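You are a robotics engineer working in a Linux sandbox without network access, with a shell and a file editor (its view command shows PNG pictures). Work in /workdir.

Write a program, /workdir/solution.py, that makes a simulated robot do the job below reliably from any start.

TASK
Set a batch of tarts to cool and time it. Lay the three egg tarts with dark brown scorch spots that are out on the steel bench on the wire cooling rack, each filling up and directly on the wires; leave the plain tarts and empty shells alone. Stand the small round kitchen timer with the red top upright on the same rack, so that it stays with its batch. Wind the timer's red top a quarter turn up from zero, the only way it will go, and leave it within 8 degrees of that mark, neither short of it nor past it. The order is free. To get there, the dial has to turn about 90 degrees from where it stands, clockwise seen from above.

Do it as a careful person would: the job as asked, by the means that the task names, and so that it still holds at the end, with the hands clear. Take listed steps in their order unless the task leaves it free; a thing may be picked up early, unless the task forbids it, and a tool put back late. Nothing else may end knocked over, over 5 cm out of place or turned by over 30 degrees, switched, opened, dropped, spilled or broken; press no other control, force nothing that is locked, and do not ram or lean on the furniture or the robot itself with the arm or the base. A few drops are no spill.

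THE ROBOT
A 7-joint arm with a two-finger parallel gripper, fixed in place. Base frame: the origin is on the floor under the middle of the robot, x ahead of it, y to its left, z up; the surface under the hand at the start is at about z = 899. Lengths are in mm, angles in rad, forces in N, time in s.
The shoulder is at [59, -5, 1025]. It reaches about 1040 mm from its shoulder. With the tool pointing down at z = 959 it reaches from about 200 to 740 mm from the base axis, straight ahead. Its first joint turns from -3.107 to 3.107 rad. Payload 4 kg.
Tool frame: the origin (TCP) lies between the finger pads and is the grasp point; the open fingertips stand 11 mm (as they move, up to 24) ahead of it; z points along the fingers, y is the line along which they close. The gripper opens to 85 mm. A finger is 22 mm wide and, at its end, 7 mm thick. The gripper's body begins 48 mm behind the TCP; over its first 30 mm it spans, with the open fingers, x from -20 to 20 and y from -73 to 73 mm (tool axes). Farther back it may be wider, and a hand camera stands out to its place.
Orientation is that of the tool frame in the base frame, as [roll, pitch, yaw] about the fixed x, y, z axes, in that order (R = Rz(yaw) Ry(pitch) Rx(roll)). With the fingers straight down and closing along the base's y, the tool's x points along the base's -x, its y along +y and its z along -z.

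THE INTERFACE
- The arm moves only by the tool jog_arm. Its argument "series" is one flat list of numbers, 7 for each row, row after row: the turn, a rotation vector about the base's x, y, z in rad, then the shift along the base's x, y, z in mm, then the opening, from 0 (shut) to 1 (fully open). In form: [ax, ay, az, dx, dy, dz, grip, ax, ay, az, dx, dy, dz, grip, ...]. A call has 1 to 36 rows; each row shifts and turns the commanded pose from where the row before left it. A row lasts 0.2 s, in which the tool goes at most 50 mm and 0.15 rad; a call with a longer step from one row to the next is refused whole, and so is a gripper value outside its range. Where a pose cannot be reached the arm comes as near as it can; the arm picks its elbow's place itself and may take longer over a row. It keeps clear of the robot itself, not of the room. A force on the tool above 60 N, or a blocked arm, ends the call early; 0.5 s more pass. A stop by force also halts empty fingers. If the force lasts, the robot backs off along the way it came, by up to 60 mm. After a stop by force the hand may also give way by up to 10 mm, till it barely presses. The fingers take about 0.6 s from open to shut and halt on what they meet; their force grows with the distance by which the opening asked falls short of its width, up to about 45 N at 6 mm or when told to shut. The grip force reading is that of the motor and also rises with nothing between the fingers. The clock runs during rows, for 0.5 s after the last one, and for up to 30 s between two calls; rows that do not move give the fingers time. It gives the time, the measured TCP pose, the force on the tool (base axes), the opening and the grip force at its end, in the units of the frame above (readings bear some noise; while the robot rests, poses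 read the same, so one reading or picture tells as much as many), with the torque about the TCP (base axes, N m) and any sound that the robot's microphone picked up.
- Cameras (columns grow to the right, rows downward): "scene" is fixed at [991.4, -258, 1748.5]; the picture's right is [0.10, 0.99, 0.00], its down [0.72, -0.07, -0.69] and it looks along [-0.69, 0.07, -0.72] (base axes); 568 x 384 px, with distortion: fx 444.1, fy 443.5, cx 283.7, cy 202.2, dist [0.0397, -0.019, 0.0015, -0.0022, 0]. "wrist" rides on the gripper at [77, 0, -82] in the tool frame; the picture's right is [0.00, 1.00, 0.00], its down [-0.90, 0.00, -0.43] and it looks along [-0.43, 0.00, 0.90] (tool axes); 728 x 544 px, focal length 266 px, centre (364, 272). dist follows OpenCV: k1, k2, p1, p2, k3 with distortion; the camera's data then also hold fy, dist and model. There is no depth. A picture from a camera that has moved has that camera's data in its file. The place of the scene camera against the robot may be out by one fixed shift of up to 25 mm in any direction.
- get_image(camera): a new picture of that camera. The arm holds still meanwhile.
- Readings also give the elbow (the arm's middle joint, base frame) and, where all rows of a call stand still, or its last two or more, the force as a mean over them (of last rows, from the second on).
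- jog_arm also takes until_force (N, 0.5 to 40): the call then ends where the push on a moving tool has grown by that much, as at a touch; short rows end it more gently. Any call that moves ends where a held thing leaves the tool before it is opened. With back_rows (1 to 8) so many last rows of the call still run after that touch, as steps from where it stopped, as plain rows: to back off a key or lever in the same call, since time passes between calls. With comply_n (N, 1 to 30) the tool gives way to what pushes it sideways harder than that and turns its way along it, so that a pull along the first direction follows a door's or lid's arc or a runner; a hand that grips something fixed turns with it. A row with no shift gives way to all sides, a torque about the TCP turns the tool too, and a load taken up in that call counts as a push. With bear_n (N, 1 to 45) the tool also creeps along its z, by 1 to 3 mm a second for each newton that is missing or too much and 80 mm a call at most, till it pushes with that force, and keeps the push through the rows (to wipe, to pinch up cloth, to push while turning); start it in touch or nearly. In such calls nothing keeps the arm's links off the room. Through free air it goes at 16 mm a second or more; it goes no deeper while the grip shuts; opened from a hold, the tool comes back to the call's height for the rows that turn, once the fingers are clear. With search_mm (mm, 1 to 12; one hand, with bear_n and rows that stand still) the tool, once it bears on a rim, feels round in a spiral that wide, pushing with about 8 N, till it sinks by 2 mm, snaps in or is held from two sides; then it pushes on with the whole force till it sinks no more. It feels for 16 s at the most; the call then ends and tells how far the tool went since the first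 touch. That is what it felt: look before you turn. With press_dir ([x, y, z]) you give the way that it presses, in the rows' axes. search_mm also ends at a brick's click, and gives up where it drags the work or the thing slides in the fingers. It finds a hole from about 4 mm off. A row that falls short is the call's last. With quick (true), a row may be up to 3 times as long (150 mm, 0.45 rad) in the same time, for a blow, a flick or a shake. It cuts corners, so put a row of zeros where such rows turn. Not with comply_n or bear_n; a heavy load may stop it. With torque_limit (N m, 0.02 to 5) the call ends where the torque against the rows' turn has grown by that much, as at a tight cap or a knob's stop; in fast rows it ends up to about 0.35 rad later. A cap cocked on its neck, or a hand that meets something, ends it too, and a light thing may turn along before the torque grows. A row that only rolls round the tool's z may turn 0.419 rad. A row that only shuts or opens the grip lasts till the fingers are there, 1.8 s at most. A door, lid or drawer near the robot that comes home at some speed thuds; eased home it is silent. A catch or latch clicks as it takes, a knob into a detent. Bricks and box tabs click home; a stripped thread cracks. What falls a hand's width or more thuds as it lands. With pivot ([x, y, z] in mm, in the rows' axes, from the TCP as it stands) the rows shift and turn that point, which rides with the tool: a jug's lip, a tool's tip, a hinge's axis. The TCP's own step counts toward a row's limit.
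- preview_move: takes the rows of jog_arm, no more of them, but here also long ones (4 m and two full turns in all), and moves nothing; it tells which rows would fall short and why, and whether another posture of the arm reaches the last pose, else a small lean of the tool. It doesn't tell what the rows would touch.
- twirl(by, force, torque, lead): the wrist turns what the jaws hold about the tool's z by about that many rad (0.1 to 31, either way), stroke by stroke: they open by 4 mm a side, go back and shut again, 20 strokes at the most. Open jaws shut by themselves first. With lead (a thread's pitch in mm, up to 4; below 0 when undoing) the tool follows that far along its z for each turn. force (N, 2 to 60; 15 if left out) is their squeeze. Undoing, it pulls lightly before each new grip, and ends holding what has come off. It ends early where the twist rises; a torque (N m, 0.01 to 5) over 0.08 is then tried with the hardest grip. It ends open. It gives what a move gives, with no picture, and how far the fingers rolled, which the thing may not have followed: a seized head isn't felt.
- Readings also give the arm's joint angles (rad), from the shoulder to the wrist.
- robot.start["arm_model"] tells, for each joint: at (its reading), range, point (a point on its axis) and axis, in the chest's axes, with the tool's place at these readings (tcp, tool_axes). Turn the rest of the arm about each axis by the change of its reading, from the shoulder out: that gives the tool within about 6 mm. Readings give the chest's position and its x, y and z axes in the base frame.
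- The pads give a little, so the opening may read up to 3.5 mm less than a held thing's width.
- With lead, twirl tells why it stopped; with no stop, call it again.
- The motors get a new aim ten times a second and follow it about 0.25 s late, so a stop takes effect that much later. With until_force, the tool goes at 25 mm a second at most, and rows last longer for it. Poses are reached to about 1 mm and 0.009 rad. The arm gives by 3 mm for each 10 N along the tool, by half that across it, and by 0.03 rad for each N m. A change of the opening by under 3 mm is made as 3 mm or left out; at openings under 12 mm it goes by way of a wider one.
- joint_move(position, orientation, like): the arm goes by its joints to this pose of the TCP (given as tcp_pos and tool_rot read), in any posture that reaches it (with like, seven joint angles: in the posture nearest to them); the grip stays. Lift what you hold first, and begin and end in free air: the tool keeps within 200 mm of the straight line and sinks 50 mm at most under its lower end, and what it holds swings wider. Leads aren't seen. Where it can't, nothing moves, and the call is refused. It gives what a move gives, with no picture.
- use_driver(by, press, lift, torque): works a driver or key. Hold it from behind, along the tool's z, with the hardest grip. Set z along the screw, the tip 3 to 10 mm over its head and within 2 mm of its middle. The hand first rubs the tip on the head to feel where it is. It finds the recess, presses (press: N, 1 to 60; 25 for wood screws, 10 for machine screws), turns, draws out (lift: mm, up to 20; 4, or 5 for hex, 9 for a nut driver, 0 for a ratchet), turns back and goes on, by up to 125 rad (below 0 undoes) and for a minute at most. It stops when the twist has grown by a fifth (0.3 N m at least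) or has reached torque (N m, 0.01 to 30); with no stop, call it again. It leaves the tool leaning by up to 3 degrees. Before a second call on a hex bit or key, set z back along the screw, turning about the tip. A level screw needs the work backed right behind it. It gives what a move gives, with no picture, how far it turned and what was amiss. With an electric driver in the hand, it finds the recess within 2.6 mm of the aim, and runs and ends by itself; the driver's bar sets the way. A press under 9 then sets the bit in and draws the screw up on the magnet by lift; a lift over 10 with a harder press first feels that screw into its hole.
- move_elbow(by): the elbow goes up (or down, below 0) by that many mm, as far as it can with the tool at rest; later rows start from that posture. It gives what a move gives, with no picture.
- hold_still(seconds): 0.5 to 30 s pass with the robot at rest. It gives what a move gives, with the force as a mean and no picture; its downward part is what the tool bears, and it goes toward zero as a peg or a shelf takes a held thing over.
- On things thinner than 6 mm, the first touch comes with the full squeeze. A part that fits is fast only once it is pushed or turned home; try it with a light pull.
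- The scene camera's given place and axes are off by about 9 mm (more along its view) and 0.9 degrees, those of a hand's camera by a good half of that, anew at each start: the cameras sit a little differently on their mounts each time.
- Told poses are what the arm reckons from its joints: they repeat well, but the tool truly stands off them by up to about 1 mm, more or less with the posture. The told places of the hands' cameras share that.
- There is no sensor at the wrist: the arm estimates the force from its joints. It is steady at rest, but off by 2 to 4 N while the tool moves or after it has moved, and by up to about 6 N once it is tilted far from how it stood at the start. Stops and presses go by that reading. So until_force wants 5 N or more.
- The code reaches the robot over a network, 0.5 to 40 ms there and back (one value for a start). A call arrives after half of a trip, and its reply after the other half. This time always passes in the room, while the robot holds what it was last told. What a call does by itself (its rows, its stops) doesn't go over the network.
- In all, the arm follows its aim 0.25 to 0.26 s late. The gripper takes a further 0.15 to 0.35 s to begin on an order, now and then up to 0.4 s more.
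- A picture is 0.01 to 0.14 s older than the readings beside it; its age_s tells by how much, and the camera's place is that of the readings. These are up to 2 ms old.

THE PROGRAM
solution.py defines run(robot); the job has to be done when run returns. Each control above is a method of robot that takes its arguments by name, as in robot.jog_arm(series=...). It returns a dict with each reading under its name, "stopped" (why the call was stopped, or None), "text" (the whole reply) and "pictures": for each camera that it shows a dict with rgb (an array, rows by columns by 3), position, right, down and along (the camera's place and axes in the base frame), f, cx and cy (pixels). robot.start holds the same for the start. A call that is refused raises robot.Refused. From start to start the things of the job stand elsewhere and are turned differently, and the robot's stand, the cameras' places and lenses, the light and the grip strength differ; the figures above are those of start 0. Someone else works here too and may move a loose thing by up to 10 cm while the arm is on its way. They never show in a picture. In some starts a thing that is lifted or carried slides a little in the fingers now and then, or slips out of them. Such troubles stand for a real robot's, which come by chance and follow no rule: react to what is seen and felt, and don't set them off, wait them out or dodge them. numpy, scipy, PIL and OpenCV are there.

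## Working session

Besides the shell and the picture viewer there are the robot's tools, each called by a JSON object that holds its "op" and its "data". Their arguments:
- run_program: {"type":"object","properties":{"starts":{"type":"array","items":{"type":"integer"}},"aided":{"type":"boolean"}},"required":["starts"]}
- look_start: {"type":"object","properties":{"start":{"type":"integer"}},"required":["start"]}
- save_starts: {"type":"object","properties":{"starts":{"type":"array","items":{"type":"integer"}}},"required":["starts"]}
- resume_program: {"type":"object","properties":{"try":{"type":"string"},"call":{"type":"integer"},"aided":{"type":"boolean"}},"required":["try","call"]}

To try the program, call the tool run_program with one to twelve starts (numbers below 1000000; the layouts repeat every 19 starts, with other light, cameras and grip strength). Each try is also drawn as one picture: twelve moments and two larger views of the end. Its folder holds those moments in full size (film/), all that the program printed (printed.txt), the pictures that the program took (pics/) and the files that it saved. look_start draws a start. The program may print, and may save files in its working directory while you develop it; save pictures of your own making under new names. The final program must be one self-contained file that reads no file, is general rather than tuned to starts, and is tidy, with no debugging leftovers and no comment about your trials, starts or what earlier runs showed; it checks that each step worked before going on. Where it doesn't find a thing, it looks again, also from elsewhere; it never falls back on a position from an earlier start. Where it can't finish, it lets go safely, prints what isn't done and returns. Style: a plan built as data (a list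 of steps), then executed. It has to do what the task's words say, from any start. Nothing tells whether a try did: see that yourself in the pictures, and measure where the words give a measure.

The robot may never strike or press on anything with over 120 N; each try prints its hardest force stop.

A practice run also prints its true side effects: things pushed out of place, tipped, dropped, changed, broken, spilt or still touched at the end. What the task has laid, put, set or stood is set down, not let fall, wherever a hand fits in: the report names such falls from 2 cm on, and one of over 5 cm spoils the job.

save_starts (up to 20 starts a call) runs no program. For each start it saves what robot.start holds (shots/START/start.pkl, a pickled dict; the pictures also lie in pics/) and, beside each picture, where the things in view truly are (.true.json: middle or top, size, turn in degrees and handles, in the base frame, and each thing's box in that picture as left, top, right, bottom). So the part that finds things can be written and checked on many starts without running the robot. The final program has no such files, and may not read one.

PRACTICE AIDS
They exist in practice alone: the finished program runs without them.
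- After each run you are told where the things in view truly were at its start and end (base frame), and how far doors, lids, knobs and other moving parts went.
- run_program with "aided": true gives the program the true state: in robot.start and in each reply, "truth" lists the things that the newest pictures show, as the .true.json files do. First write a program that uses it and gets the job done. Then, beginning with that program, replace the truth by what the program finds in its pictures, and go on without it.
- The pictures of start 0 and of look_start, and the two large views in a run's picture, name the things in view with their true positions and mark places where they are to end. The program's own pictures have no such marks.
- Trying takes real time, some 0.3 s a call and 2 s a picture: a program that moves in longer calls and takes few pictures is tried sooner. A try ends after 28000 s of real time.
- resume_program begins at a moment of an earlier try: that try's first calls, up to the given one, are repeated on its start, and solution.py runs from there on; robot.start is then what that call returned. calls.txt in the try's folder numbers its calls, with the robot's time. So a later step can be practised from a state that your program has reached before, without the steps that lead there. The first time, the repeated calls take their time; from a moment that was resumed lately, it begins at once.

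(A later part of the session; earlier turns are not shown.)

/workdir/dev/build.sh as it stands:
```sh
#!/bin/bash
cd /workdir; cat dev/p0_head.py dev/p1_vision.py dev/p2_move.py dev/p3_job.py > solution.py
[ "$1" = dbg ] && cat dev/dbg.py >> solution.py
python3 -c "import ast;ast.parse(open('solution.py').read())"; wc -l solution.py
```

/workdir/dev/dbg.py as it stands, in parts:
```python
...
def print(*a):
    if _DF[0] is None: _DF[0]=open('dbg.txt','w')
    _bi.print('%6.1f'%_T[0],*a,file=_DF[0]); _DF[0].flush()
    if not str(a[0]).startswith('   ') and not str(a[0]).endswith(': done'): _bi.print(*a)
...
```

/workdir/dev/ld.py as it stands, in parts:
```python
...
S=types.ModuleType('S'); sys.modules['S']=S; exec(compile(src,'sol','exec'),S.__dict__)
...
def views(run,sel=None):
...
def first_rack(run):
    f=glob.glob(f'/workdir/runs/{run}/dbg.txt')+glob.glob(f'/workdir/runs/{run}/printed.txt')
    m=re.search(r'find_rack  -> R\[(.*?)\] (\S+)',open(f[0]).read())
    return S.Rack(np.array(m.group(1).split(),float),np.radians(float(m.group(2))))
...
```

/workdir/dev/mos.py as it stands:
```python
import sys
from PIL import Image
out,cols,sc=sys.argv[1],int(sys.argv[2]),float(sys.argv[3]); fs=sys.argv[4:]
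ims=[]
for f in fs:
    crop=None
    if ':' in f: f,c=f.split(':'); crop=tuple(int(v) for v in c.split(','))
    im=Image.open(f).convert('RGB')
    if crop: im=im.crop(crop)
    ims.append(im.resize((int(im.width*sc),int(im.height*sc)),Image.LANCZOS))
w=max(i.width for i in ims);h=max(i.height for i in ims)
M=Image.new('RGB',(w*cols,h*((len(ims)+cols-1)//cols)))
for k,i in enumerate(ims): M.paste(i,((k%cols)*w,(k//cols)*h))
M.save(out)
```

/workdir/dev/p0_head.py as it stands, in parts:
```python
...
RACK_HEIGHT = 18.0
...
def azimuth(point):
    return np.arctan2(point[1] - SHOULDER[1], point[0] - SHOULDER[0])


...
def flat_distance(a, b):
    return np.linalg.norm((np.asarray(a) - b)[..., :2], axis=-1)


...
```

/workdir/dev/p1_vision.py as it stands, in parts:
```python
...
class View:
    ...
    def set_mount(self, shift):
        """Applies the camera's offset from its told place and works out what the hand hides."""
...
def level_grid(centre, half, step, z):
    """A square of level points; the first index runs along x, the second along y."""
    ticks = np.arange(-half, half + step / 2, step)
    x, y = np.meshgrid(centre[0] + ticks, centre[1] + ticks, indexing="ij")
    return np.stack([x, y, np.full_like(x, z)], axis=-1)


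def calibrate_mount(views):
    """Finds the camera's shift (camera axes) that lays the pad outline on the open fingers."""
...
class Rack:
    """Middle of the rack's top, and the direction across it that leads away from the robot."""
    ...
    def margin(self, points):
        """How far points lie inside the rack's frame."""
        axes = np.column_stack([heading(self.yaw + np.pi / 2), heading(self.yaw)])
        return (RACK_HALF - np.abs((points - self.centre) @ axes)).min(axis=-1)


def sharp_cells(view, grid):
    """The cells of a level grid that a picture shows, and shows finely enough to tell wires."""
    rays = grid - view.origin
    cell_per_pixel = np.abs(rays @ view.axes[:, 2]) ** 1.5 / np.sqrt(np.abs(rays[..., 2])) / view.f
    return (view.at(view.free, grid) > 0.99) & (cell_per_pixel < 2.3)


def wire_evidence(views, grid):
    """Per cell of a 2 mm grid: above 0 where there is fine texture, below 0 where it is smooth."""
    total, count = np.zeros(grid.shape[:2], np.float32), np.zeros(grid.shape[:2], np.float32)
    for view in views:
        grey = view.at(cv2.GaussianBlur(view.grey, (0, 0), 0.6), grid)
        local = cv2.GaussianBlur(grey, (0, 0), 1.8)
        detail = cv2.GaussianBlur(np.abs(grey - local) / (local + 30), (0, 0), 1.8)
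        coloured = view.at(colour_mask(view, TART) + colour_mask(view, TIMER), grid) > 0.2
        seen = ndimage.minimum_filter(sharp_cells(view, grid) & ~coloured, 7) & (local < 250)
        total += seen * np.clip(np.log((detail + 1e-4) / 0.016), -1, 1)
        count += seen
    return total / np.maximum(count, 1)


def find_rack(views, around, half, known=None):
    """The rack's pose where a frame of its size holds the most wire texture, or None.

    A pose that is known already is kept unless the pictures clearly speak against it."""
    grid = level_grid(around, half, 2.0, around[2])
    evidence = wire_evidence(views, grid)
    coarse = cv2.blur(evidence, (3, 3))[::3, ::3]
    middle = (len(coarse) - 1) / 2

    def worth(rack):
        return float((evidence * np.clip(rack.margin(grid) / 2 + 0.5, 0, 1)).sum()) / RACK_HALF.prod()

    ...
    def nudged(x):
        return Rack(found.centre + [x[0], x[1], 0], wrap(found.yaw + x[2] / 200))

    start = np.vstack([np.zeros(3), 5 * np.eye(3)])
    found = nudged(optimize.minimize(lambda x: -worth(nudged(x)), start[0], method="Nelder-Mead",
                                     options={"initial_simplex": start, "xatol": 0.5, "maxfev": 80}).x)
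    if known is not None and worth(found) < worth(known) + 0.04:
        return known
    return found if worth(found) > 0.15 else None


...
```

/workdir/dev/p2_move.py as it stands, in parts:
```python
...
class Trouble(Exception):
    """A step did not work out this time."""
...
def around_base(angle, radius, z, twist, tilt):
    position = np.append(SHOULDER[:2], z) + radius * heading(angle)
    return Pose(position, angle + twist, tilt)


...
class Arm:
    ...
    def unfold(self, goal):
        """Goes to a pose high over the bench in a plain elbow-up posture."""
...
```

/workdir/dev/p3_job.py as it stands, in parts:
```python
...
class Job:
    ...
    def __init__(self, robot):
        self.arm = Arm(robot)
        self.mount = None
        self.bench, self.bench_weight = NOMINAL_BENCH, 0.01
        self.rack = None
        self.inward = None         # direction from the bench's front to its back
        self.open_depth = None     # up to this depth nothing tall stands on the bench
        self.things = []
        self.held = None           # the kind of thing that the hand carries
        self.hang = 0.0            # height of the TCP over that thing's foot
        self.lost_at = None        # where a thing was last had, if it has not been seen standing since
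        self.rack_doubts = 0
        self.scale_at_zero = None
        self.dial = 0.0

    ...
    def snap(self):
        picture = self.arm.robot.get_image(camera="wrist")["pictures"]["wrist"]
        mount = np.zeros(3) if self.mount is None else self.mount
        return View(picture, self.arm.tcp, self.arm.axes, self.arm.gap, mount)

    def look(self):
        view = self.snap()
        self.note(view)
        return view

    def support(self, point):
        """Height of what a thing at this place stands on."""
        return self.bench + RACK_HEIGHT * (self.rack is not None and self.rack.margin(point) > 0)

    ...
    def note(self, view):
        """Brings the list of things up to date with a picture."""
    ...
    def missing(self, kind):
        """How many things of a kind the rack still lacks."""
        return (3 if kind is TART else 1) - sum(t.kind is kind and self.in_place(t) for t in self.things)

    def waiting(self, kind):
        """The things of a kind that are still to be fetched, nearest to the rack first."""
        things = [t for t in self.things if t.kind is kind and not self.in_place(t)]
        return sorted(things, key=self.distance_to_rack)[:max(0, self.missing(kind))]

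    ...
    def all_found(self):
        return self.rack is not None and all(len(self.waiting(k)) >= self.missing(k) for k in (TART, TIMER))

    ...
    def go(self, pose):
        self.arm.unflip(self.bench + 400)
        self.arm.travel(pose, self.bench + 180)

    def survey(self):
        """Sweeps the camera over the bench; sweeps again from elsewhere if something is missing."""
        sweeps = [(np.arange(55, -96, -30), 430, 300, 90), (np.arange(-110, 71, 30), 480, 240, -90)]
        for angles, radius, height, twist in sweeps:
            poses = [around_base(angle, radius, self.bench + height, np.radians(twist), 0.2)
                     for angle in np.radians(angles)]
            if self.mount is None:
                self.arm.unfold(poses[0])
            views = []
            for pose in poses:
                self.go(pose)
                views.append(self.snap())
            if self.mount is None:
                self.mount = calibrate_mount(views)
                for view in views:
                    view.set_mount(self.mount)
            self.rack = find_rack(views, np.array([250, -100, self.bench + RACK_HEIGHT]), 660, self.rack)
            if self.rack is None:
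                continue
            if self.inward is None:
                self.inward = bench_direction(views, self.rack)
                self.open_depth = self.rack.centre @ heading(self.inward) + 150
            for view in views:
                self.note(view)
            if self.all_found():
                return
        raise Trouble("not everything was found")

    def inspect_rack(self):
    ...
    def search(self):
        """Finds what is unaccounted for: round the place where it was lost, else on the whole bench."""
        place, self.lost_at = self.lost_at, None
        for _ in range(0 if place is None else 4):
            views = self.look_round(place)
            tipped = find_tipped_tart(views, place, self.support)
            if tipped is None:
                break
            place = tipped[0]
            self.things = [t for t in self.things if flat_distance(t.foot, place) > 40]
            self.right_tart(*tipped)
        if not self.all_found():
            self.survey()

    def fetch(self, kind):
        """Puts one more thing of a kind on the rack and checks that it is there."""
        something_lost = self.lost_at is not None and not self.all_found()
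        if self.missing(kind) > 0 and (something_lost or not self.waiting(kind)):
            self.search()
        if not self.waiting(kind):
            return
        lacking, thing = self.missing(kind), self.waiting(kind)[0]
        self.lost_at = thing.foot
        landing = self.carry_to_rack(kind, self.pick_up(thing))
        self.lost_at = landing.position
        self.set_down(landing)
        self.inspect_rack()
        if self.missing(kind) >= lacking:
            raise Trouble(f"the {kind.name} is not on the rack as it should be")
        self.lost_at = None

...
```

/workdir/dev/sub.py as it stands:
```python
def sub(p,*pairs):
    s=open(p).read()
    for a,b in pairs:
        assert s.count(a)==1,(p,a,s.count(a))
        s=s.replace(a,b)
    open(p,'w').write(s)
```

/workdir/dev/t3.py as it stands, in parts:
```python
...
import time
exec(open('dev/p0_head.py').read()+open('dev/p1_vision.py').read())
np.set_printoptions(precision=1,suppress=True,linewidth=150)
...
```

View /tmp/m.png

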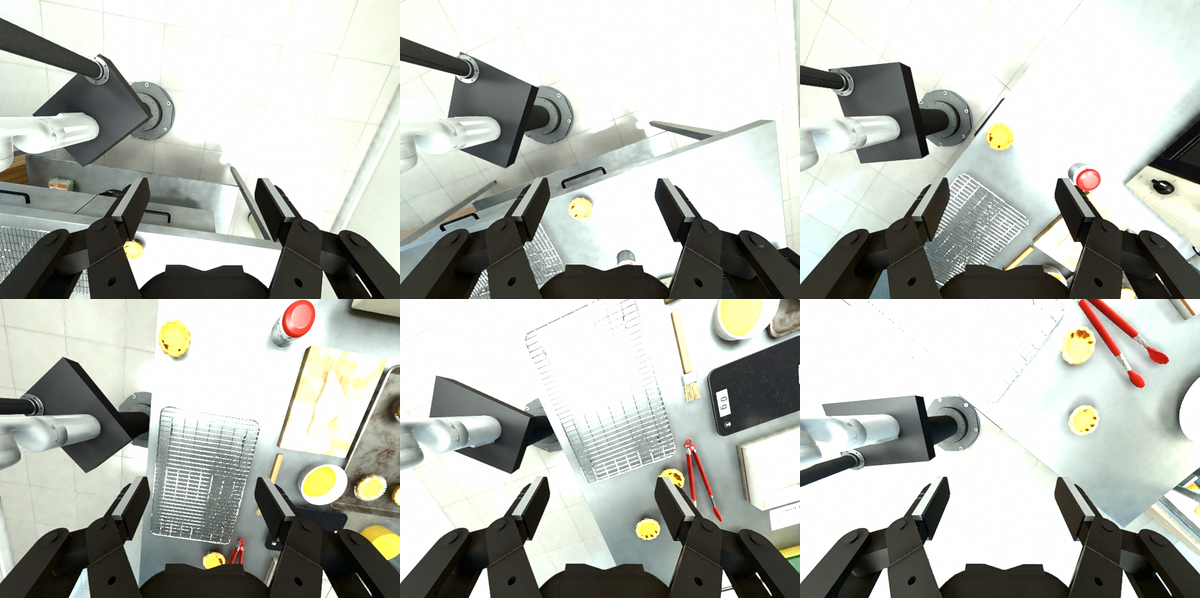

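```bash
cd /workdir && sed -n 33,60p runs/035_start72/dbg.txt | cut -c1-160; P=runs/035_start72/pics; ls $P/*.png | sed -n 21,24p; python3 dev/mos.py /tmp/m.png 3 0.6 $P/000_scene.png $P/034_wrist.png $P/043_wrist.png $(ls $P/*.png | sed -n 21,22p) $P/022_wrist.png; cat dev/ld.py
```

```text
 155.3    . find_rack  -> R[ 332.4 -355.7  919.4] -43.4 
 155.3 put a tart on the rack: not everything was found
 159.9    . grip (85.00) -> None gap 85.2 sq 0.0 at [ 224.4  451.1 1141.5]
 166.9    . line_up (tart[484.6 -39.7 901.6]) -> (tart[484.1 -39.1 899.2], P[484.1 -39.1 923.9] y-44 t0 s0) bench 900.9
 170.5    . fit tart [-0.2  0.2  1.3] q0.78
 172.5    . grip (63.00) -> None gap 62.0 sq 4.1 at [483.9 -39.4 925.8]
 177.3    . choose_way (tart, 0.00) -> (path14 zmax0, P[ 453.4 -307.6  943.8] y-38 t0 s0) bench 900.9
 180.9    . rack_has_moved  -> False 
 184.7    . grip (85.00) -> None gap 85.2 sq 0.0 at [ 454.2 -306.9  941.7]
 188.9    . find_rack  -> R[ 332.4 -355.7  918.9] -43.4 
 188.9    . inspect_rack () -> None (timer[ 698.3 -165.9  901.6], tart[ 292.2 -482.8  918.9], tart[ 455.2 -309.6  918.9])
 188.9 put a tart on the rack: done
 211.8    . find_rack  -> R[ 332.4 -355.7  918.9] -43.4 
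 239.0    . find_rack  -> R[ 332.4 -355.7  918.9] -43.4 
 239.0 put a tart on the rack: not everything was found
 243.5    . grip (85.00) -> None gap 85.2 sq 0.1 at [ 224.3  450.8 1140.9]
 264.8    . find_rack  -> R[ 332.4 -355.7  919.1] -43.4 
 292.0    . find_rack  -> R[ 332.4 -355.7  919.1] -43.4 
 292.0 put a tart on the rack: not everything was found
 296.8    . grip (85.00) -> None gap 85.2 sq 0.2 at [ 224.   451.  1141.7]
 318.0    . find_rack  -> R[ 332.4 -355.7  919.2] -43.4 
 345.3    . find_rack  -> R[ 332.4 -355.7  919.2] -43.4 
 345.3 put a tart on the rack: not everything was found
 349.6    . grip (85.00) -> None gap 85.2 sq 0.2 at [ 224.9  451.8 1141.8]
 370.8    . find_rack  -> R[ 332.4 -355.7  919.3] -43.4 
 397.5    . find_rack  -> R[ 332.4 -355.7  919.3] -43.4 
 397.5 put a tart on the rack: not everything was found
 401.5    . grip (85.00) -> None gap 85.2 sq 0.0 at [ 224.9  450.7 1141.7]
runs/035_start72/pics/074_wrist.png
runs/035_start72/pics/081_wrist.png
runs/035_start72/pics/086_wrist.png
runs/035_start72/pics/088_wrist.png
import sys,glob,json,pickle,re,numpy as np
from PIL import Image
sys.path.insert(0,'/workdir')
src=''.join(open(f'/workdir/dev/{p}.py').read() for p in ('p0_head','p1_vision','p2_move','p3_job'))
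import types
S=types.ModuleType('S'); sys.modules['S']=S; exec(compile(src,'sol','exec'),S.__dict__)
np.set_printoptions(precision=1,suppress=True,linewidth=180)
def views(run,sel=None):
    L=pickle.load(open(f'/workdir/runs/{run}/views.pkl','rb'))
    F=sorted(f for f in glob.glob(f'/workdir/runs/{run}/pics/*_wrist.png') if not f.endswith('000_wrist.png'))
    mount=next((l['mount'] for l in L if l['mount'] is not None),np.zeros(3))
    for i,(l,f) in enumerate(zip(L,F)):
        if sel and not sel(i,l): continue
        j=json.load(open(f[:-4]+'.json')); j['rgb']=np.array(Image.open(f).convert('RGB'))
        v=S.View(j,l['p'],l['R'],l['gap'],mount); v.file=f; v.i=i; v.t=l['t']; v.bench=l['bench']
        yield v
def first_rack(run):
    f=glob.glob(f'/workdir/runs/{run}/dbg.txt')+glob.glob(f'/workdir/runs/{run}/printed.txt')
    m=re.search(r'find_rack  -> R\[(.*?)\] (\S+)',open(f[0]).read())
    return S.Rack(np.array(m.group(1).split(),float),np.radians(float(m.group(2))))
def shots():
    import os
    for n in sorted(map(int,os.listdir('/workdir/shots'))):
        st=pickle.load(open(f'/workdir/shots/{n}/start.pkl','rb'))
        R=S.Rotation.from_euler('xyz',st['tool_rot']).as_matrix()
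        v=S.View(st['pictures']['wrist'],np.array(st['tcp_pos']),R,st['finger_gap'],np.zeros(3))
        cf=f'/tmp/mount{n}.npy'
        if not os.path.exists(cf): np.save(cf,S.calibrate_mount([v]))
        v.set_mount(np.load(cf)); v.n=n
        v.truth=json.load(open(f'/workdir/shots/{n}/pics/000_wrist.true.json'))['things']
        yield v
```

View /tmp/m.png

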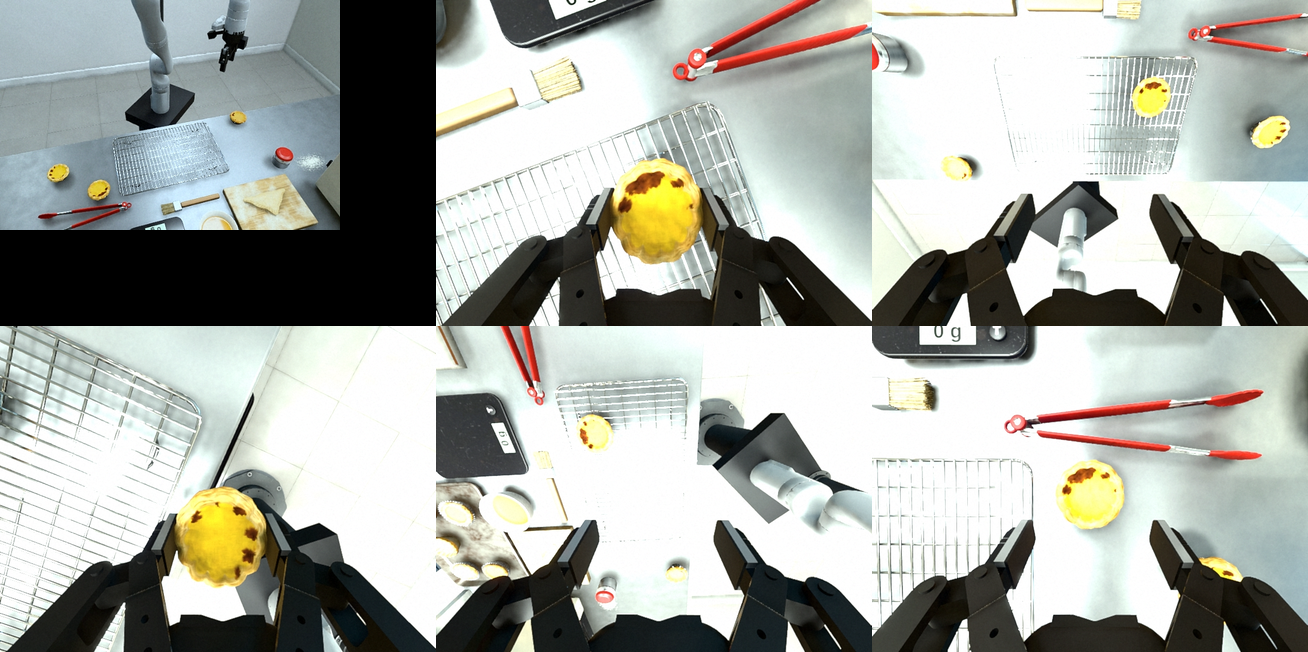

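```bash
cd /workdir && grep -v "grip (85" runs/035_start72/dbg.txt | awk '$1>400 && $1<900' | grep -v "not everything" | cut -c1-170 | uniq -f1 | head -30; cat > dev/t_rack.py <<'E'
import sys,glob,os; sys.path.insert(0,'/workdir/dev')
from ld import *
from multiprocessing import Pool
def cover(vs,rack):
    grid=S.level_grid(rack.centre,300,2.0,rack.centre[2]); e=S.wire_evidence(vs,grid); m=rack.margin(grid)>0
    return e[m].mean(), (e[m]>0).mean(), (e[m]<0).mean()
def one(run):
    V=list(views(run,lambda i,l:i<45)); rack=first_rack(run)
    s=cover(V[:6],rack)
    ins=[v for v in V[6:] if S.flat_distance(v.tcp,rack.centre)<5 and v.tcp[2]>1150]
    sat=np.mean([((v.grey>250)&(v.free>0)).sum()/v.free.sum() for v in V[:6]])
    c=cover(ins[:1],rack) if ins else (0,0,0)
    return sat,run,s,c
runs=[os.path.basename(r) for r in sorted(glob.glob('/workdir/runs/03[245]_*')+glob.glob('/workdir/runs/021_*'))]
with Pool(6) as p:
    for sat,run,s,c in sorted(p.map(one,runs))[::-1]:
        print(run[4:],'%.2f'%sat,'| %.2f %.2f %.2f'%s,'| %.2f %.2f %.2f'%c)
E
nproc; OMP_NUM_THREADS=1 python3 dev/t_rack.py
```

```text
 409.7    . line_up (timer[ 698.2 -165.6  901.5]) -> (timer[ 699.1 -165.2  901.1], P[ 699.1 -165.2  937.1] y-44 t45 s0) bench 901.4
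 413.5    . fit timer [0.5 0.  0.5] q0.72
 415.7    . grip (50.00) -> None gap 61.6 sq 29.3 at [ 699.1 -165.4  936.7]
 421.5    . choose_way (timer, 0.79) -> (path21 zmax22, P[ 370.2 -391.4  954.7] y-97 t45 s0) bench 901.4
 427.0    . rack_has_moved  -> False 
 429.4    ! t 429.4 stopped in row 6: the force on the tool changed by as much a [ 370.  -391.5  953.8] [0.5, -1.7, -1.5] gap 61.6 sq 29.6
 439.4    . find_rack  -> R[ 332.4 -355.7  919.4] -43.4 
 439.4    . inspect_rack () -> None (tart[ 292.2 -483.1  919.4], tart[ 455.3 -310.2  919.4], timer[ 371.5 -394.2  919.4])
 439.4 put a timer on the rack: done
 445.9    . fit timer [-0.2  0.1  0.1] q1.00
 449.4    . fit timer [-0.  -0.   0.1] q1.00
 452.6    . fit timer [ 0. -0.  0.] q1.00
 455.8    . fit timer [0.1 0.  0.1] q1.00
 459.3    . fit timer [0.  0.  0.1] q1.00
 459.3    . read_side  -> (A, A, 282.50) 
 459.3    . dial_turn  -> (0.00, 1.00) 
 464.3    . fit timer [ 0.  -0.3 -0. ] q1.00
 468.4    . grip (50.00) -> None gap 62.0 sq 29.3 at [ 371.5 -392.4  976.3]
 478.4    . turn_dial ([ 370.5 -392.1  919. ], 95.29) -> None bench 901.3
 480.1    . fit timer [-0. -0.  0.] q1.00
 480.1    . read_side  -> (A, A, 281.50) 
 480.1    . dial_turn  -> (93.50, 0.89) 
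 480.1 wind the timer: done
 483.3    . find_rack  -> R[ 235.8 -371.3  919.3] -136.2 
 483.3    . inspect_rack () -> None (tart[ 457.8 -311.4  911.6], tart[ 292.1 -482.   920.5], timer[ 371.5 -394.7  918.6])
 483.3 check the rack with the hand clear: done
 487.2    . line_up (timer[ 371.5 -394.7  918.6]) -> (timer[ 371.8 -394.5  918.7], P[ 371.8 -394.5  954.7] y-44 t0 s0) bench 901.7
 491.0    . fit timer [-0.3  0.3  0.5] q0.62
 493.0    . grip (50.00) -> None gap 62.0 sq 29.5 at [ 371.7 -394.9  954.2]
 497.6    . choose_way (timer, 0.00) -> (path9 zmax0, P[ 198.3 -407.3  954.2] y-71 t0 s0) bench 901.7
2
start72 0.50 | 0.89 1.00 0.00 | 0.36 0.44 0.02
start64 0.08 | 0.92 1.00 0.00 | 0.84 0.91 0.00
start66 0.08 | 0.75 0.99 0.01 | 0.74 0.89 0.04
start59 0.04 | 0.87 1.00 0.00 | 0.79 0.91 0.02
start61 0.04 | 0.74 0.99 0.01 | 0.62 0.81 0.12
start56 0.04 | 0.92 1.00 0.00 | 0.87 0.93 0.00
start73 0.02 | 0.81 1.00 0.00 | 0.78 0.92 0.00
start62 0.01 | 0.87 1.00 0.00 | 0.79 0.91 0.01
start57 0.01 | 0.89 1.00 0.00 | 0.80 0.92 0.01
start71 0.01 | 0.87 1.00 0.00 | 0.78 0.91 0.01
start65 0.01 | 0.94 1.00 0.00 | 0.87 0.92 0.01
start54 0.01 | 0.86 1.00 0.00 | 0.82 0.92 0.00
start60 0.01 | 0.89 1.00 0.00 | 0.81 0.91 0.03
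start3103 0.01 | 0.75 1.00 0.00 | 0.67 0.83 0.10
start52 0.01 | 0.93 1.00 0.00 | 0.84 0.92 0.00
start75 0.00 | 0.94 1.00 0.00 | 0.84 0.91 0.01
start63 0.00 | 0.85 1.00 0.00 | 0.79 0.93 0.01
start3101 0.00 | 0.93 1.00 0.00 | 0.84 0.92 0.00
start46 0.00 | 0.86 1.00 0.00 | 0.80 0.90 0.02
start67 0.00 | 0.85 1.00 0.00 | 0.73 0.88 0.05
start3102 0.00 | 0.92 1.00 0.00 | 0.80 0.89 0.01
start53 0.00 | 0.87 1.00 0.00 | 0.75 0.90 0.03
start69 0.00 | 0.86 1.00 0.00 | 0.71 0.89 0.04
start55 0.00 | 0.87 1.00 0.00 | 0.81 0.92 0.01
start3105 0.00 | 0.88 1.00 0.00 | 0.86 0.93 0.00
start3104 0.00 | 0.86 1.00 0.00 | 0.79 0.91 0.03
start58 0.00 | 0.80 1.00 0.00 | 0.80 0.92 0.01
start74 0.00 | 0.85 1.00 0.00 | 0.78 0.91 0.03
start70 0.00 | 0.61 0.96 0.03 | 0.42 0.69 0.24
start68 0.00 | 0.85 1.00 0.00 | 0.78 0.91 0.01
start50 nan | 0.00 0.00 0.00 | 0.00 0.00 0.00
start49 nan | 0.00 0.00 0.00 | 0.00 0.00 0.00
start48 nan | 0.00 0.00 0.00 | 0.00 0.00 0.00
start47 nan | 0.00 0.00 0.00 | 0.00 0.00 0.00
start46 nan | 0.00 0.00 0.00 | 0.00 0.00 0.00
start45 nan | 0.00 0.00 0.00 | 0.00 0.00 0.00
start50 0.00 | 0.86 1.00 0.00 | 0.72 0.87 0.06
start51 0.00 | 0.89 1.00 0.00 | 0.81 0.92 0.01
numpy/_core/fromnumeric.py:3860: RuntimeWarning: Mean of empty slice.
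  return _methods._mean(a, axis=axis, dtype=dtype,
numpy/_core/_methods.py:144: RuntimeWarning: invalid value encountered in scalar divide
  ret = ret.dtype.type(ret / rcount)
numpy/_core/fromnumeric.py:3860: RuntimeWarning: Mean of empty slice.
  return _methods._mean(a, axis=axis, dtype=dtype,
numpy/_core/_methods.py:144: RuntimeWarning: invalid value encountered in scalar divide
  ret = ret.dtype.type(ret / rcount)
numpy/_core/fromnumeric.py:3860: RuntimeWarning: Mean of empty slice.
  return _methods._mean(a, axis=axis, dtype=dtype,
numpy/_core/_methods.py:144: RuntimeWarning: invalid value encountered in scalar divide
  ret = ret.dtype.type(ret / rcount)
```

```bash
cd /workdir && python3 - <<'E'
import sys; sys.path.insert(0,'dev')
from sub import sub
sub('dev/p1_vision.py',
('''        seen = ndimage.minimum_filter(sharp_cells(view, grid) & ~coloured, 7) & (local < 250)
        total += seen * np.clip(np.log((detail + 1e-4) / 0.016), -1, 1)
''','''        texture = np.clip(np.log((detail + 1e-4) / 0.016), -1, 1)
        burnt_out = local > np.where(texture > 0, 250, 238)
        seen = ndimage.minimum_filter(sharp_cells(view, grid) & ~coloured, 7) & ~burnt_out
        total += seen * texture
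'''),
('''    """The rack's pose where a frame of its size holds the most wire texture, or None.
''','''    """The pose where a frame of the rack's size holds the most wires; None if they do not fill it.
'''),
('''    return found if worth(found) > 0.15 else None
''','''    return found if np.mean(evidence[found.margin(grid) > 0] > 0) > 0.72 else None
'''))
sub('dev/p3_job.py',
('''    def survey(self):
        """Sweeps the camera over the bench; sweeps again from elsewhere if something is missing."""
        sweeps = [(np.arange(55, -96, -30), 430, 300, 90), (np.arange(-110, 71, 30), 480, 240, -90)]
        for angles, radius, height, twist in sweeps:
            poses = [around_base(angle, radius, self.bench + height, np.radians(twist), 0.2)
                     for angle in np.radians(angles)]
            if self.mount is None:
                self.arm.unfold(poses[0])
            views = []
            for pose in poses:
                self.go(pose)
                views.append(self.snap())
            if self.mount is None:
                self.mount = calibrate_mount(views)
                for view in views:
                    view.set_mount(self.mount)
            self.rack = find_rack(views, np.array([250, -100, self.bench + RACK_HEIGHT]), 660, self.rack)
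            if self.rack is None:
                continue
            if self.inward is None:
''','''    def sweep(self, degrees, radius=430, height=300, twist=90):
        """Pictures from an arc round the base."""
        poses = [around_base(angle, radius, self.bench + height, np.radians(twist), 0.2)
                 for angle in np.radians(degrees)]
        if self.mount is None:
            self.arm.unfold(poses[0])
        views = []
        for pose in poses:
            self.go(pose)
            views.append(self.snap())
        if self.mount is None:
            self.mount = calibrate_mount(views)
            for view in views:
                view.set_mount(self.mount)
        return views

    def survey(self):
        """Sweeps the camera over the bench; sweeps again from elsewhere if something is missing."""
        views = []
        for arc in [(np.arange(55, -96, -30),), (np.arange(-110, 71, 30), 480, 240, -90)]:
            views += self.sweep(*arc)
            rack = find_rack(views, np.array([250, -100, self.bench + RACK_HEIGHT]), 660, self.rack)
            if rack is None:
                continue
            self.rack = rack
            if self.inward is None:
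'''),
('''        view = self.snap()
        rack = find_rack([view], self.rack.centre, 360, self.rack)
        if rack is None:
            return self.survey()
        self.rack = rack
        self.note(view)
''','''        views = [self.snap()]
        if find_rack(views, self.rack.centre, 360, self.rack) is not self.rack:    # glare may fool one picture
            views += self.sweep(np.degrees(azimuth(self.rack.centre)) + np.array([-15, 15, 40]))
            rack = find_rack(views, self.rack.centre, 400, self.rack)
            if rack is None:
                return self.survey()
            self.rack = rack
        for view in views:
            self.note(view)
'''))
E
cat > dev/t_rack2.py <<'E'
import sys,glob,os; sys.path.insert(0,'/workdir/dev')
from ld import *
from multiprocessing import Pool
def one(run):
    V=list(views(run,lambda i,l:i<45)); r0=first_rack(run)
    r=S.find_rack(V[:6],np.array([250,-100,917.]),660)
    out=[]
    for v in V[6:]:
        if v.gap<70:
            rk=S.Rack(np.append(r.centre[:2],v.bench+18),r.yaw)
            grid=S.level_grid(rk.centre,290,2.0,rk.centre[2]); e,m=S.wire_evidence([v],grid),rk.margin(grid)
            out.append((int(4*np.sum((e<0)&(m>12))),int(4*np.sum((e>0)&(m<-12)&(m>-45)))))
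    return run[4:],(r.centre-r0.centre)[:2],'%.1f'%np.degrees(r.yaw-r0.yaw),out if '72' in run else np.max(out,axis=0)
runs=[os.path.basename(r) for r in sorted(glob.glob('/workdir/runs/03[45]_*'))]
with Pool(2) as p:
    for x in p.map(one,runs): print(*x)
for f in sorted(glob.glob('/workdir/shots/*/pics/000_wrist.png'))+['/workdir/runs/035_start72/pics/000_wrist.png']:
    g=np.array(Image.open(f).convert('RGB')).mean(axis=2)[:300]
    if (g>250).mean()>0.12: print(f.split('/')[3],'%.2f'%(g>250).mean(),end='; ')
E
OMP_NUM_THREADS=1 python3 dev/t_rack2.py
```

```text
start57 [0. 0.] 0.0 [ 496 1692]
start58 [-0. -0.] 0.0 [   0 2052]
start59 [ 0. -0.] -0.0 [   0 1112]
start60 [-0.  0.] -0.0 [332 852]
start61 [0. 0.] 0.0 [ 216 1528]
start62 [0.2 0. ] 0.1 [   0 2540]
start63 [-0.  0.] -0.0 [ 312 2136]
start64 [-0.1 -0.3] -0.0 [   0 1680]
start66 [-0.3  0.1] -0.0 [ 564 1732]
start67 [-0.  0.] 0.0 [ 628 2836]
start68 [-0. -0.] 0.0 [   0 1436]
start69 [ 0. -0.] 0.0 [   0 1476]
start3101 [ 0. -0.] 0.0 [ 164 1696]
start3102 [0. 0.] -0.0 [  92 2300]
start3103 [-0.  0.] -0.0 [ 700 1576]
start3104 [ 0. -0.] -0.0 [   0 1480]
start3105 [0. 0.] -0.0 [ 420 3128]
start65 [0. 0.] 0.0 [  52 2700]
start70 [0.1 0.5] 0.0 [ 768 1244]
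start71 [0.  0.1] 0.0 [1064 3648]
start72 [-0.3 -0.1] -0.0 [(0, 276), (0, 2676), (0, 804)]
start73 [ 0.1 -0.3] -0.0 [   0 1188]
start74 [ 0. -0.] -0.0 [ 400 1760]
start75 [ 0. -0.] -0.0 [568 808]
035_start72 0.50; 
```

```bash
cd /workdir && cat > dev/t_rack3.py <<'E'
import sys,glob,os; sys.path.insert(0,'/workdir/dev')
from ld import *
from multiprocessing import Pool
def one(run):
    V=list(views(run,lambda i,l:l['gap']<70)); r=first_rack(run)
    out=[]
    for v in V:
        grid=S.level_grid(v.tcp,150,2.0,v.bench+18); e=S.wire_evidence([v],grid); d=S.flat_distance(grid,v.tcp)
        out.append('%d/%d%s'%(4*np.sum((e>0)&(d<60)),4*np.sum((e>0)&(d<75)),'' if r.margin(v.tcp)>30 else '*'))
    return run[4:],*out
runs=[os.path.basename(r) for r in sorted(glob.glob('/workdir/runs/03[45]_*'))]
with Pool(2) as p:
    for x in p.map(one,runs): print(*x)
E
OMP_NUM_THREADS=1 python3 dev/t_rack3.py
```

```text
start57 1504/4360 5596/8748 3464/6696 3460/6944
start58 2908/6268 2168/3512* 3964/7384 0/1392 2512/5572
start59 616/3064 3744/7196 1564/4228 3572/6664
start60 2436/5248 2504/5512 3860/7160 2500/5580
start61 3860/7284 0/968 148/148* 3348/6756 2356/5376
start62 3928/7376 6488/10056 2760/5932 2656/5040
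start63 2912/6148 4100/7532 3456/6948 16/1844
start64 3752/7200 2272/5384 132/132* 2356/4696 0/1260
start66 0/1180 3992/7472 2208/5296 232/288* 3736/7160
start67 4060/7492 164/2216 2320/5152 3948/6260
start68 3772/7232 3600/6992 2272/4592 1764/4668
start69 1972/4896 2880/6024 3516/5760 2812/5640
start3101 4256/7712 4052/6980 3084/6248 2788/5072
start3102 3100/6208 5004/8012 2284/5220 2024/3984
start3103 3912/7056 2504/5640 3780/7252 60/1504
start3104 3796/7156 2420/5568 2472/4812 0/1252
start3105 108/2192 6092/9340 132/2196 2504/4780
start65 96/2020 5680/8968 820/3380 2332/5416
start70 3940/7180 3652/6676 3100/5672 2288/4584
start71 3972/7388 912/3292 4116/7488 3984/7328
start72 1232/3608 2248/4436* 3368/6608 0/1488 5812/8556 3576/5644* 5792/8768
start73 4332/7816 3808/7240 2600/5684 108/2068
start74 4000/7416 4028/7460 6384/9776 2536/4812
start75 4/1808 0/1740 3164/6676 2340/4940
```

{"op": "save_starts", "data": {"starts": [1040,1041,1042,1043,1044,1045,1046,1047,1048,1049,1050,1051,1052,1053,1054,1055,1056,1057,1058,1059]}}

```text
shots/1040: start.pkl, pics/000_scene.true.json, pics/000_wrist.true.json
shots/1041: start.pkl, pics/000_scene.true.json, pics/000_wrist.true.json
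shots/1042: start.pkl, pics/000_scene.true.json, pics/000_wrist.true.json
shots/1043: start.pkl, pics/000_scene.true.json, pics/000_wrist.true.json
shots/1044: start.pkl, pics/000_scene.true.json, pics/000_wrist.true.json
shots/1045: start.pkl, pics/000_scene.true.json, pics/000_wrist.true.json
shots/1046: start.pkl, pics/000_scene.true.json, pics/000_wrist.true.json
shots/1047: start.pkl, pics/000_scene.true.json, pics/000_wrist.true.json
shots/1048: start.pkl, pics/000_scene.true.json, pics/000_wrist.true.json
shots/1049: start.pkl, pics/000_scene.true.json, pics/000_wrist.true.json
shots/1050: start.pkl, pics/000_scene.true.json, pics/000_wrist.true.json
shots/1051: start.pkl, pics/000_scene.true.json, pics/000_wrist.true.json
shots/1052: start.pkl, pics/000_scene.true.json, pics/000_wrist.true.json
shots/1053: start.pkl, pics/000_scene.true.json, pics/000_wrist.true.json
shots/1054: start.pkl, pics/000_scene.true.json, pics/000_wrist.true.json
shots/1055: start.pkl, pics/000_scene.true.json, pics/000_wrist.true.json
shots/1056: start.pkl, pics/000_scene.true.json, pics/000_wrist.true.json
shots/1057: start.pkl, pics/000_scene.true.json, pics/000_wrist.true.json
shots/1058: start.pkl, pics/000_scene.true.json, pics/000_wrist.true.json
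shots/1059: start.pkl, pics/000_scene.true.json, pics/000_wrist.true.json
```

```bash
cd /workdir && cat > dev/t_exp.py <<'E'
import glob,numpy as np,cv2
from PIL import Image
R=[]
for f in sorted(glob.glob('/workdir/shots/*/pics/000_wrist.png'))+glob.glob('/workdir/runs/035_start7[02]/pics/000_wrist.png'):
    a=np.array(Image.open(f).convert('RGB')).astype(np.float32); g=a.mean(axis=2)[:300]
    m=np.median(a[:300].reshape(-1,3),axis=0)
    R.append((f.split('/')[3],(g>250).mean(),np.median(g),m[0]/m[2],np.median(np.abs(g-cv2.GaussianBlur(g,(0,0),1))),np.percentile(np.abs(cv2.Laplacian(cv2.GaussianBlur(a.mean(axis=2),(0,0),0.7),-1)),99.5)/np.median(g)))
for k,n in ((1,'sat'),(2,'med'),(3,'r/b'),(4,'noise'),(5,'sharp')):
    R.sort(key=lambda r:r[k]); print(n,[(r[0],round(float(r[k]),2)) for r in R[:4]],'...',[(r[0],round(float(r[k]),2)) for r in R[-6:]])
E
python3 dev/t_exp.py
```

```text
sat [('0', 0.0), ('1000', 0.0), ('1008', 0.0), ('1010', 0.0)] ... [('5', 0.07), ('1042', 0.07), ('17', 0.07), ('1017', 0.09), ('1056', 0.1), ('035_start72', 0.5)]
med [('1025', 94.0), ('3', 100.67), ('1045', 103.0), ('2', 104.0)] ... [('1035', 158.33), ('1048', 159.67), ('1056', 168.0), ('11', 169.33), ('6', 181.67), ('035_start72', 250.67)]
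r/b [('035_start70', 0.68), ('1035', 0.89), ('12', 0.9), ('1017', 0.94)] ... [('1056', 1.27), ('4', 1.29), ('1029', 1.3), ('1007', 1.31), ('1014', 1.35), ('1052', 1.42)]
noise [('17', 0.45), ('1010', 0.45), ('16', 0.46), ('1', 0.47)] ... [('1034', 1.55), ('4', 1.56), ('5', 1.58), ('15', 1.62), ('9', 1.65), ('1031', 1.67)]
sharp [('1012', 0.22), ('6', 0.23), ('1008', 0.24), ('035_start72', 0.26)] ... [('10', 0.85), ('1015', 0.85), ('8', 0.88), ('0', 0.89), ('1057', 0.95), ('1053', 1.15)]
```

```bash
cd /workdir && python3 - <<'E'
import sys; sys.path.insert(0,'dev')
from sub import sub
sub('dev/p3_job.py',
('''        self.rack_doubts = 0
''','''        self.rack_doubts, self.vain_surveys = 0, 0
'''),
('''        raise Trouble("not everything was found")
''','''        self.vain_surveys += 1
        raise Trouble("not everything was found")
'''),
('''        if not self.all_found():
            self.survey()
''','''        if not self.all_found() and self.vain_surveys < 3:
            self.survey()
'''),
('''        if not self.waiting(kind):
            return
        lacking,''','''        if self.missing(kind) <= 0:
            return
        if not self.waiting(kind):
            raise Trouble(f"the {kind.name} was not found")
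        lacking,'''))
E
dev/build.sh dbg
```

```text
1233 solution.py
```

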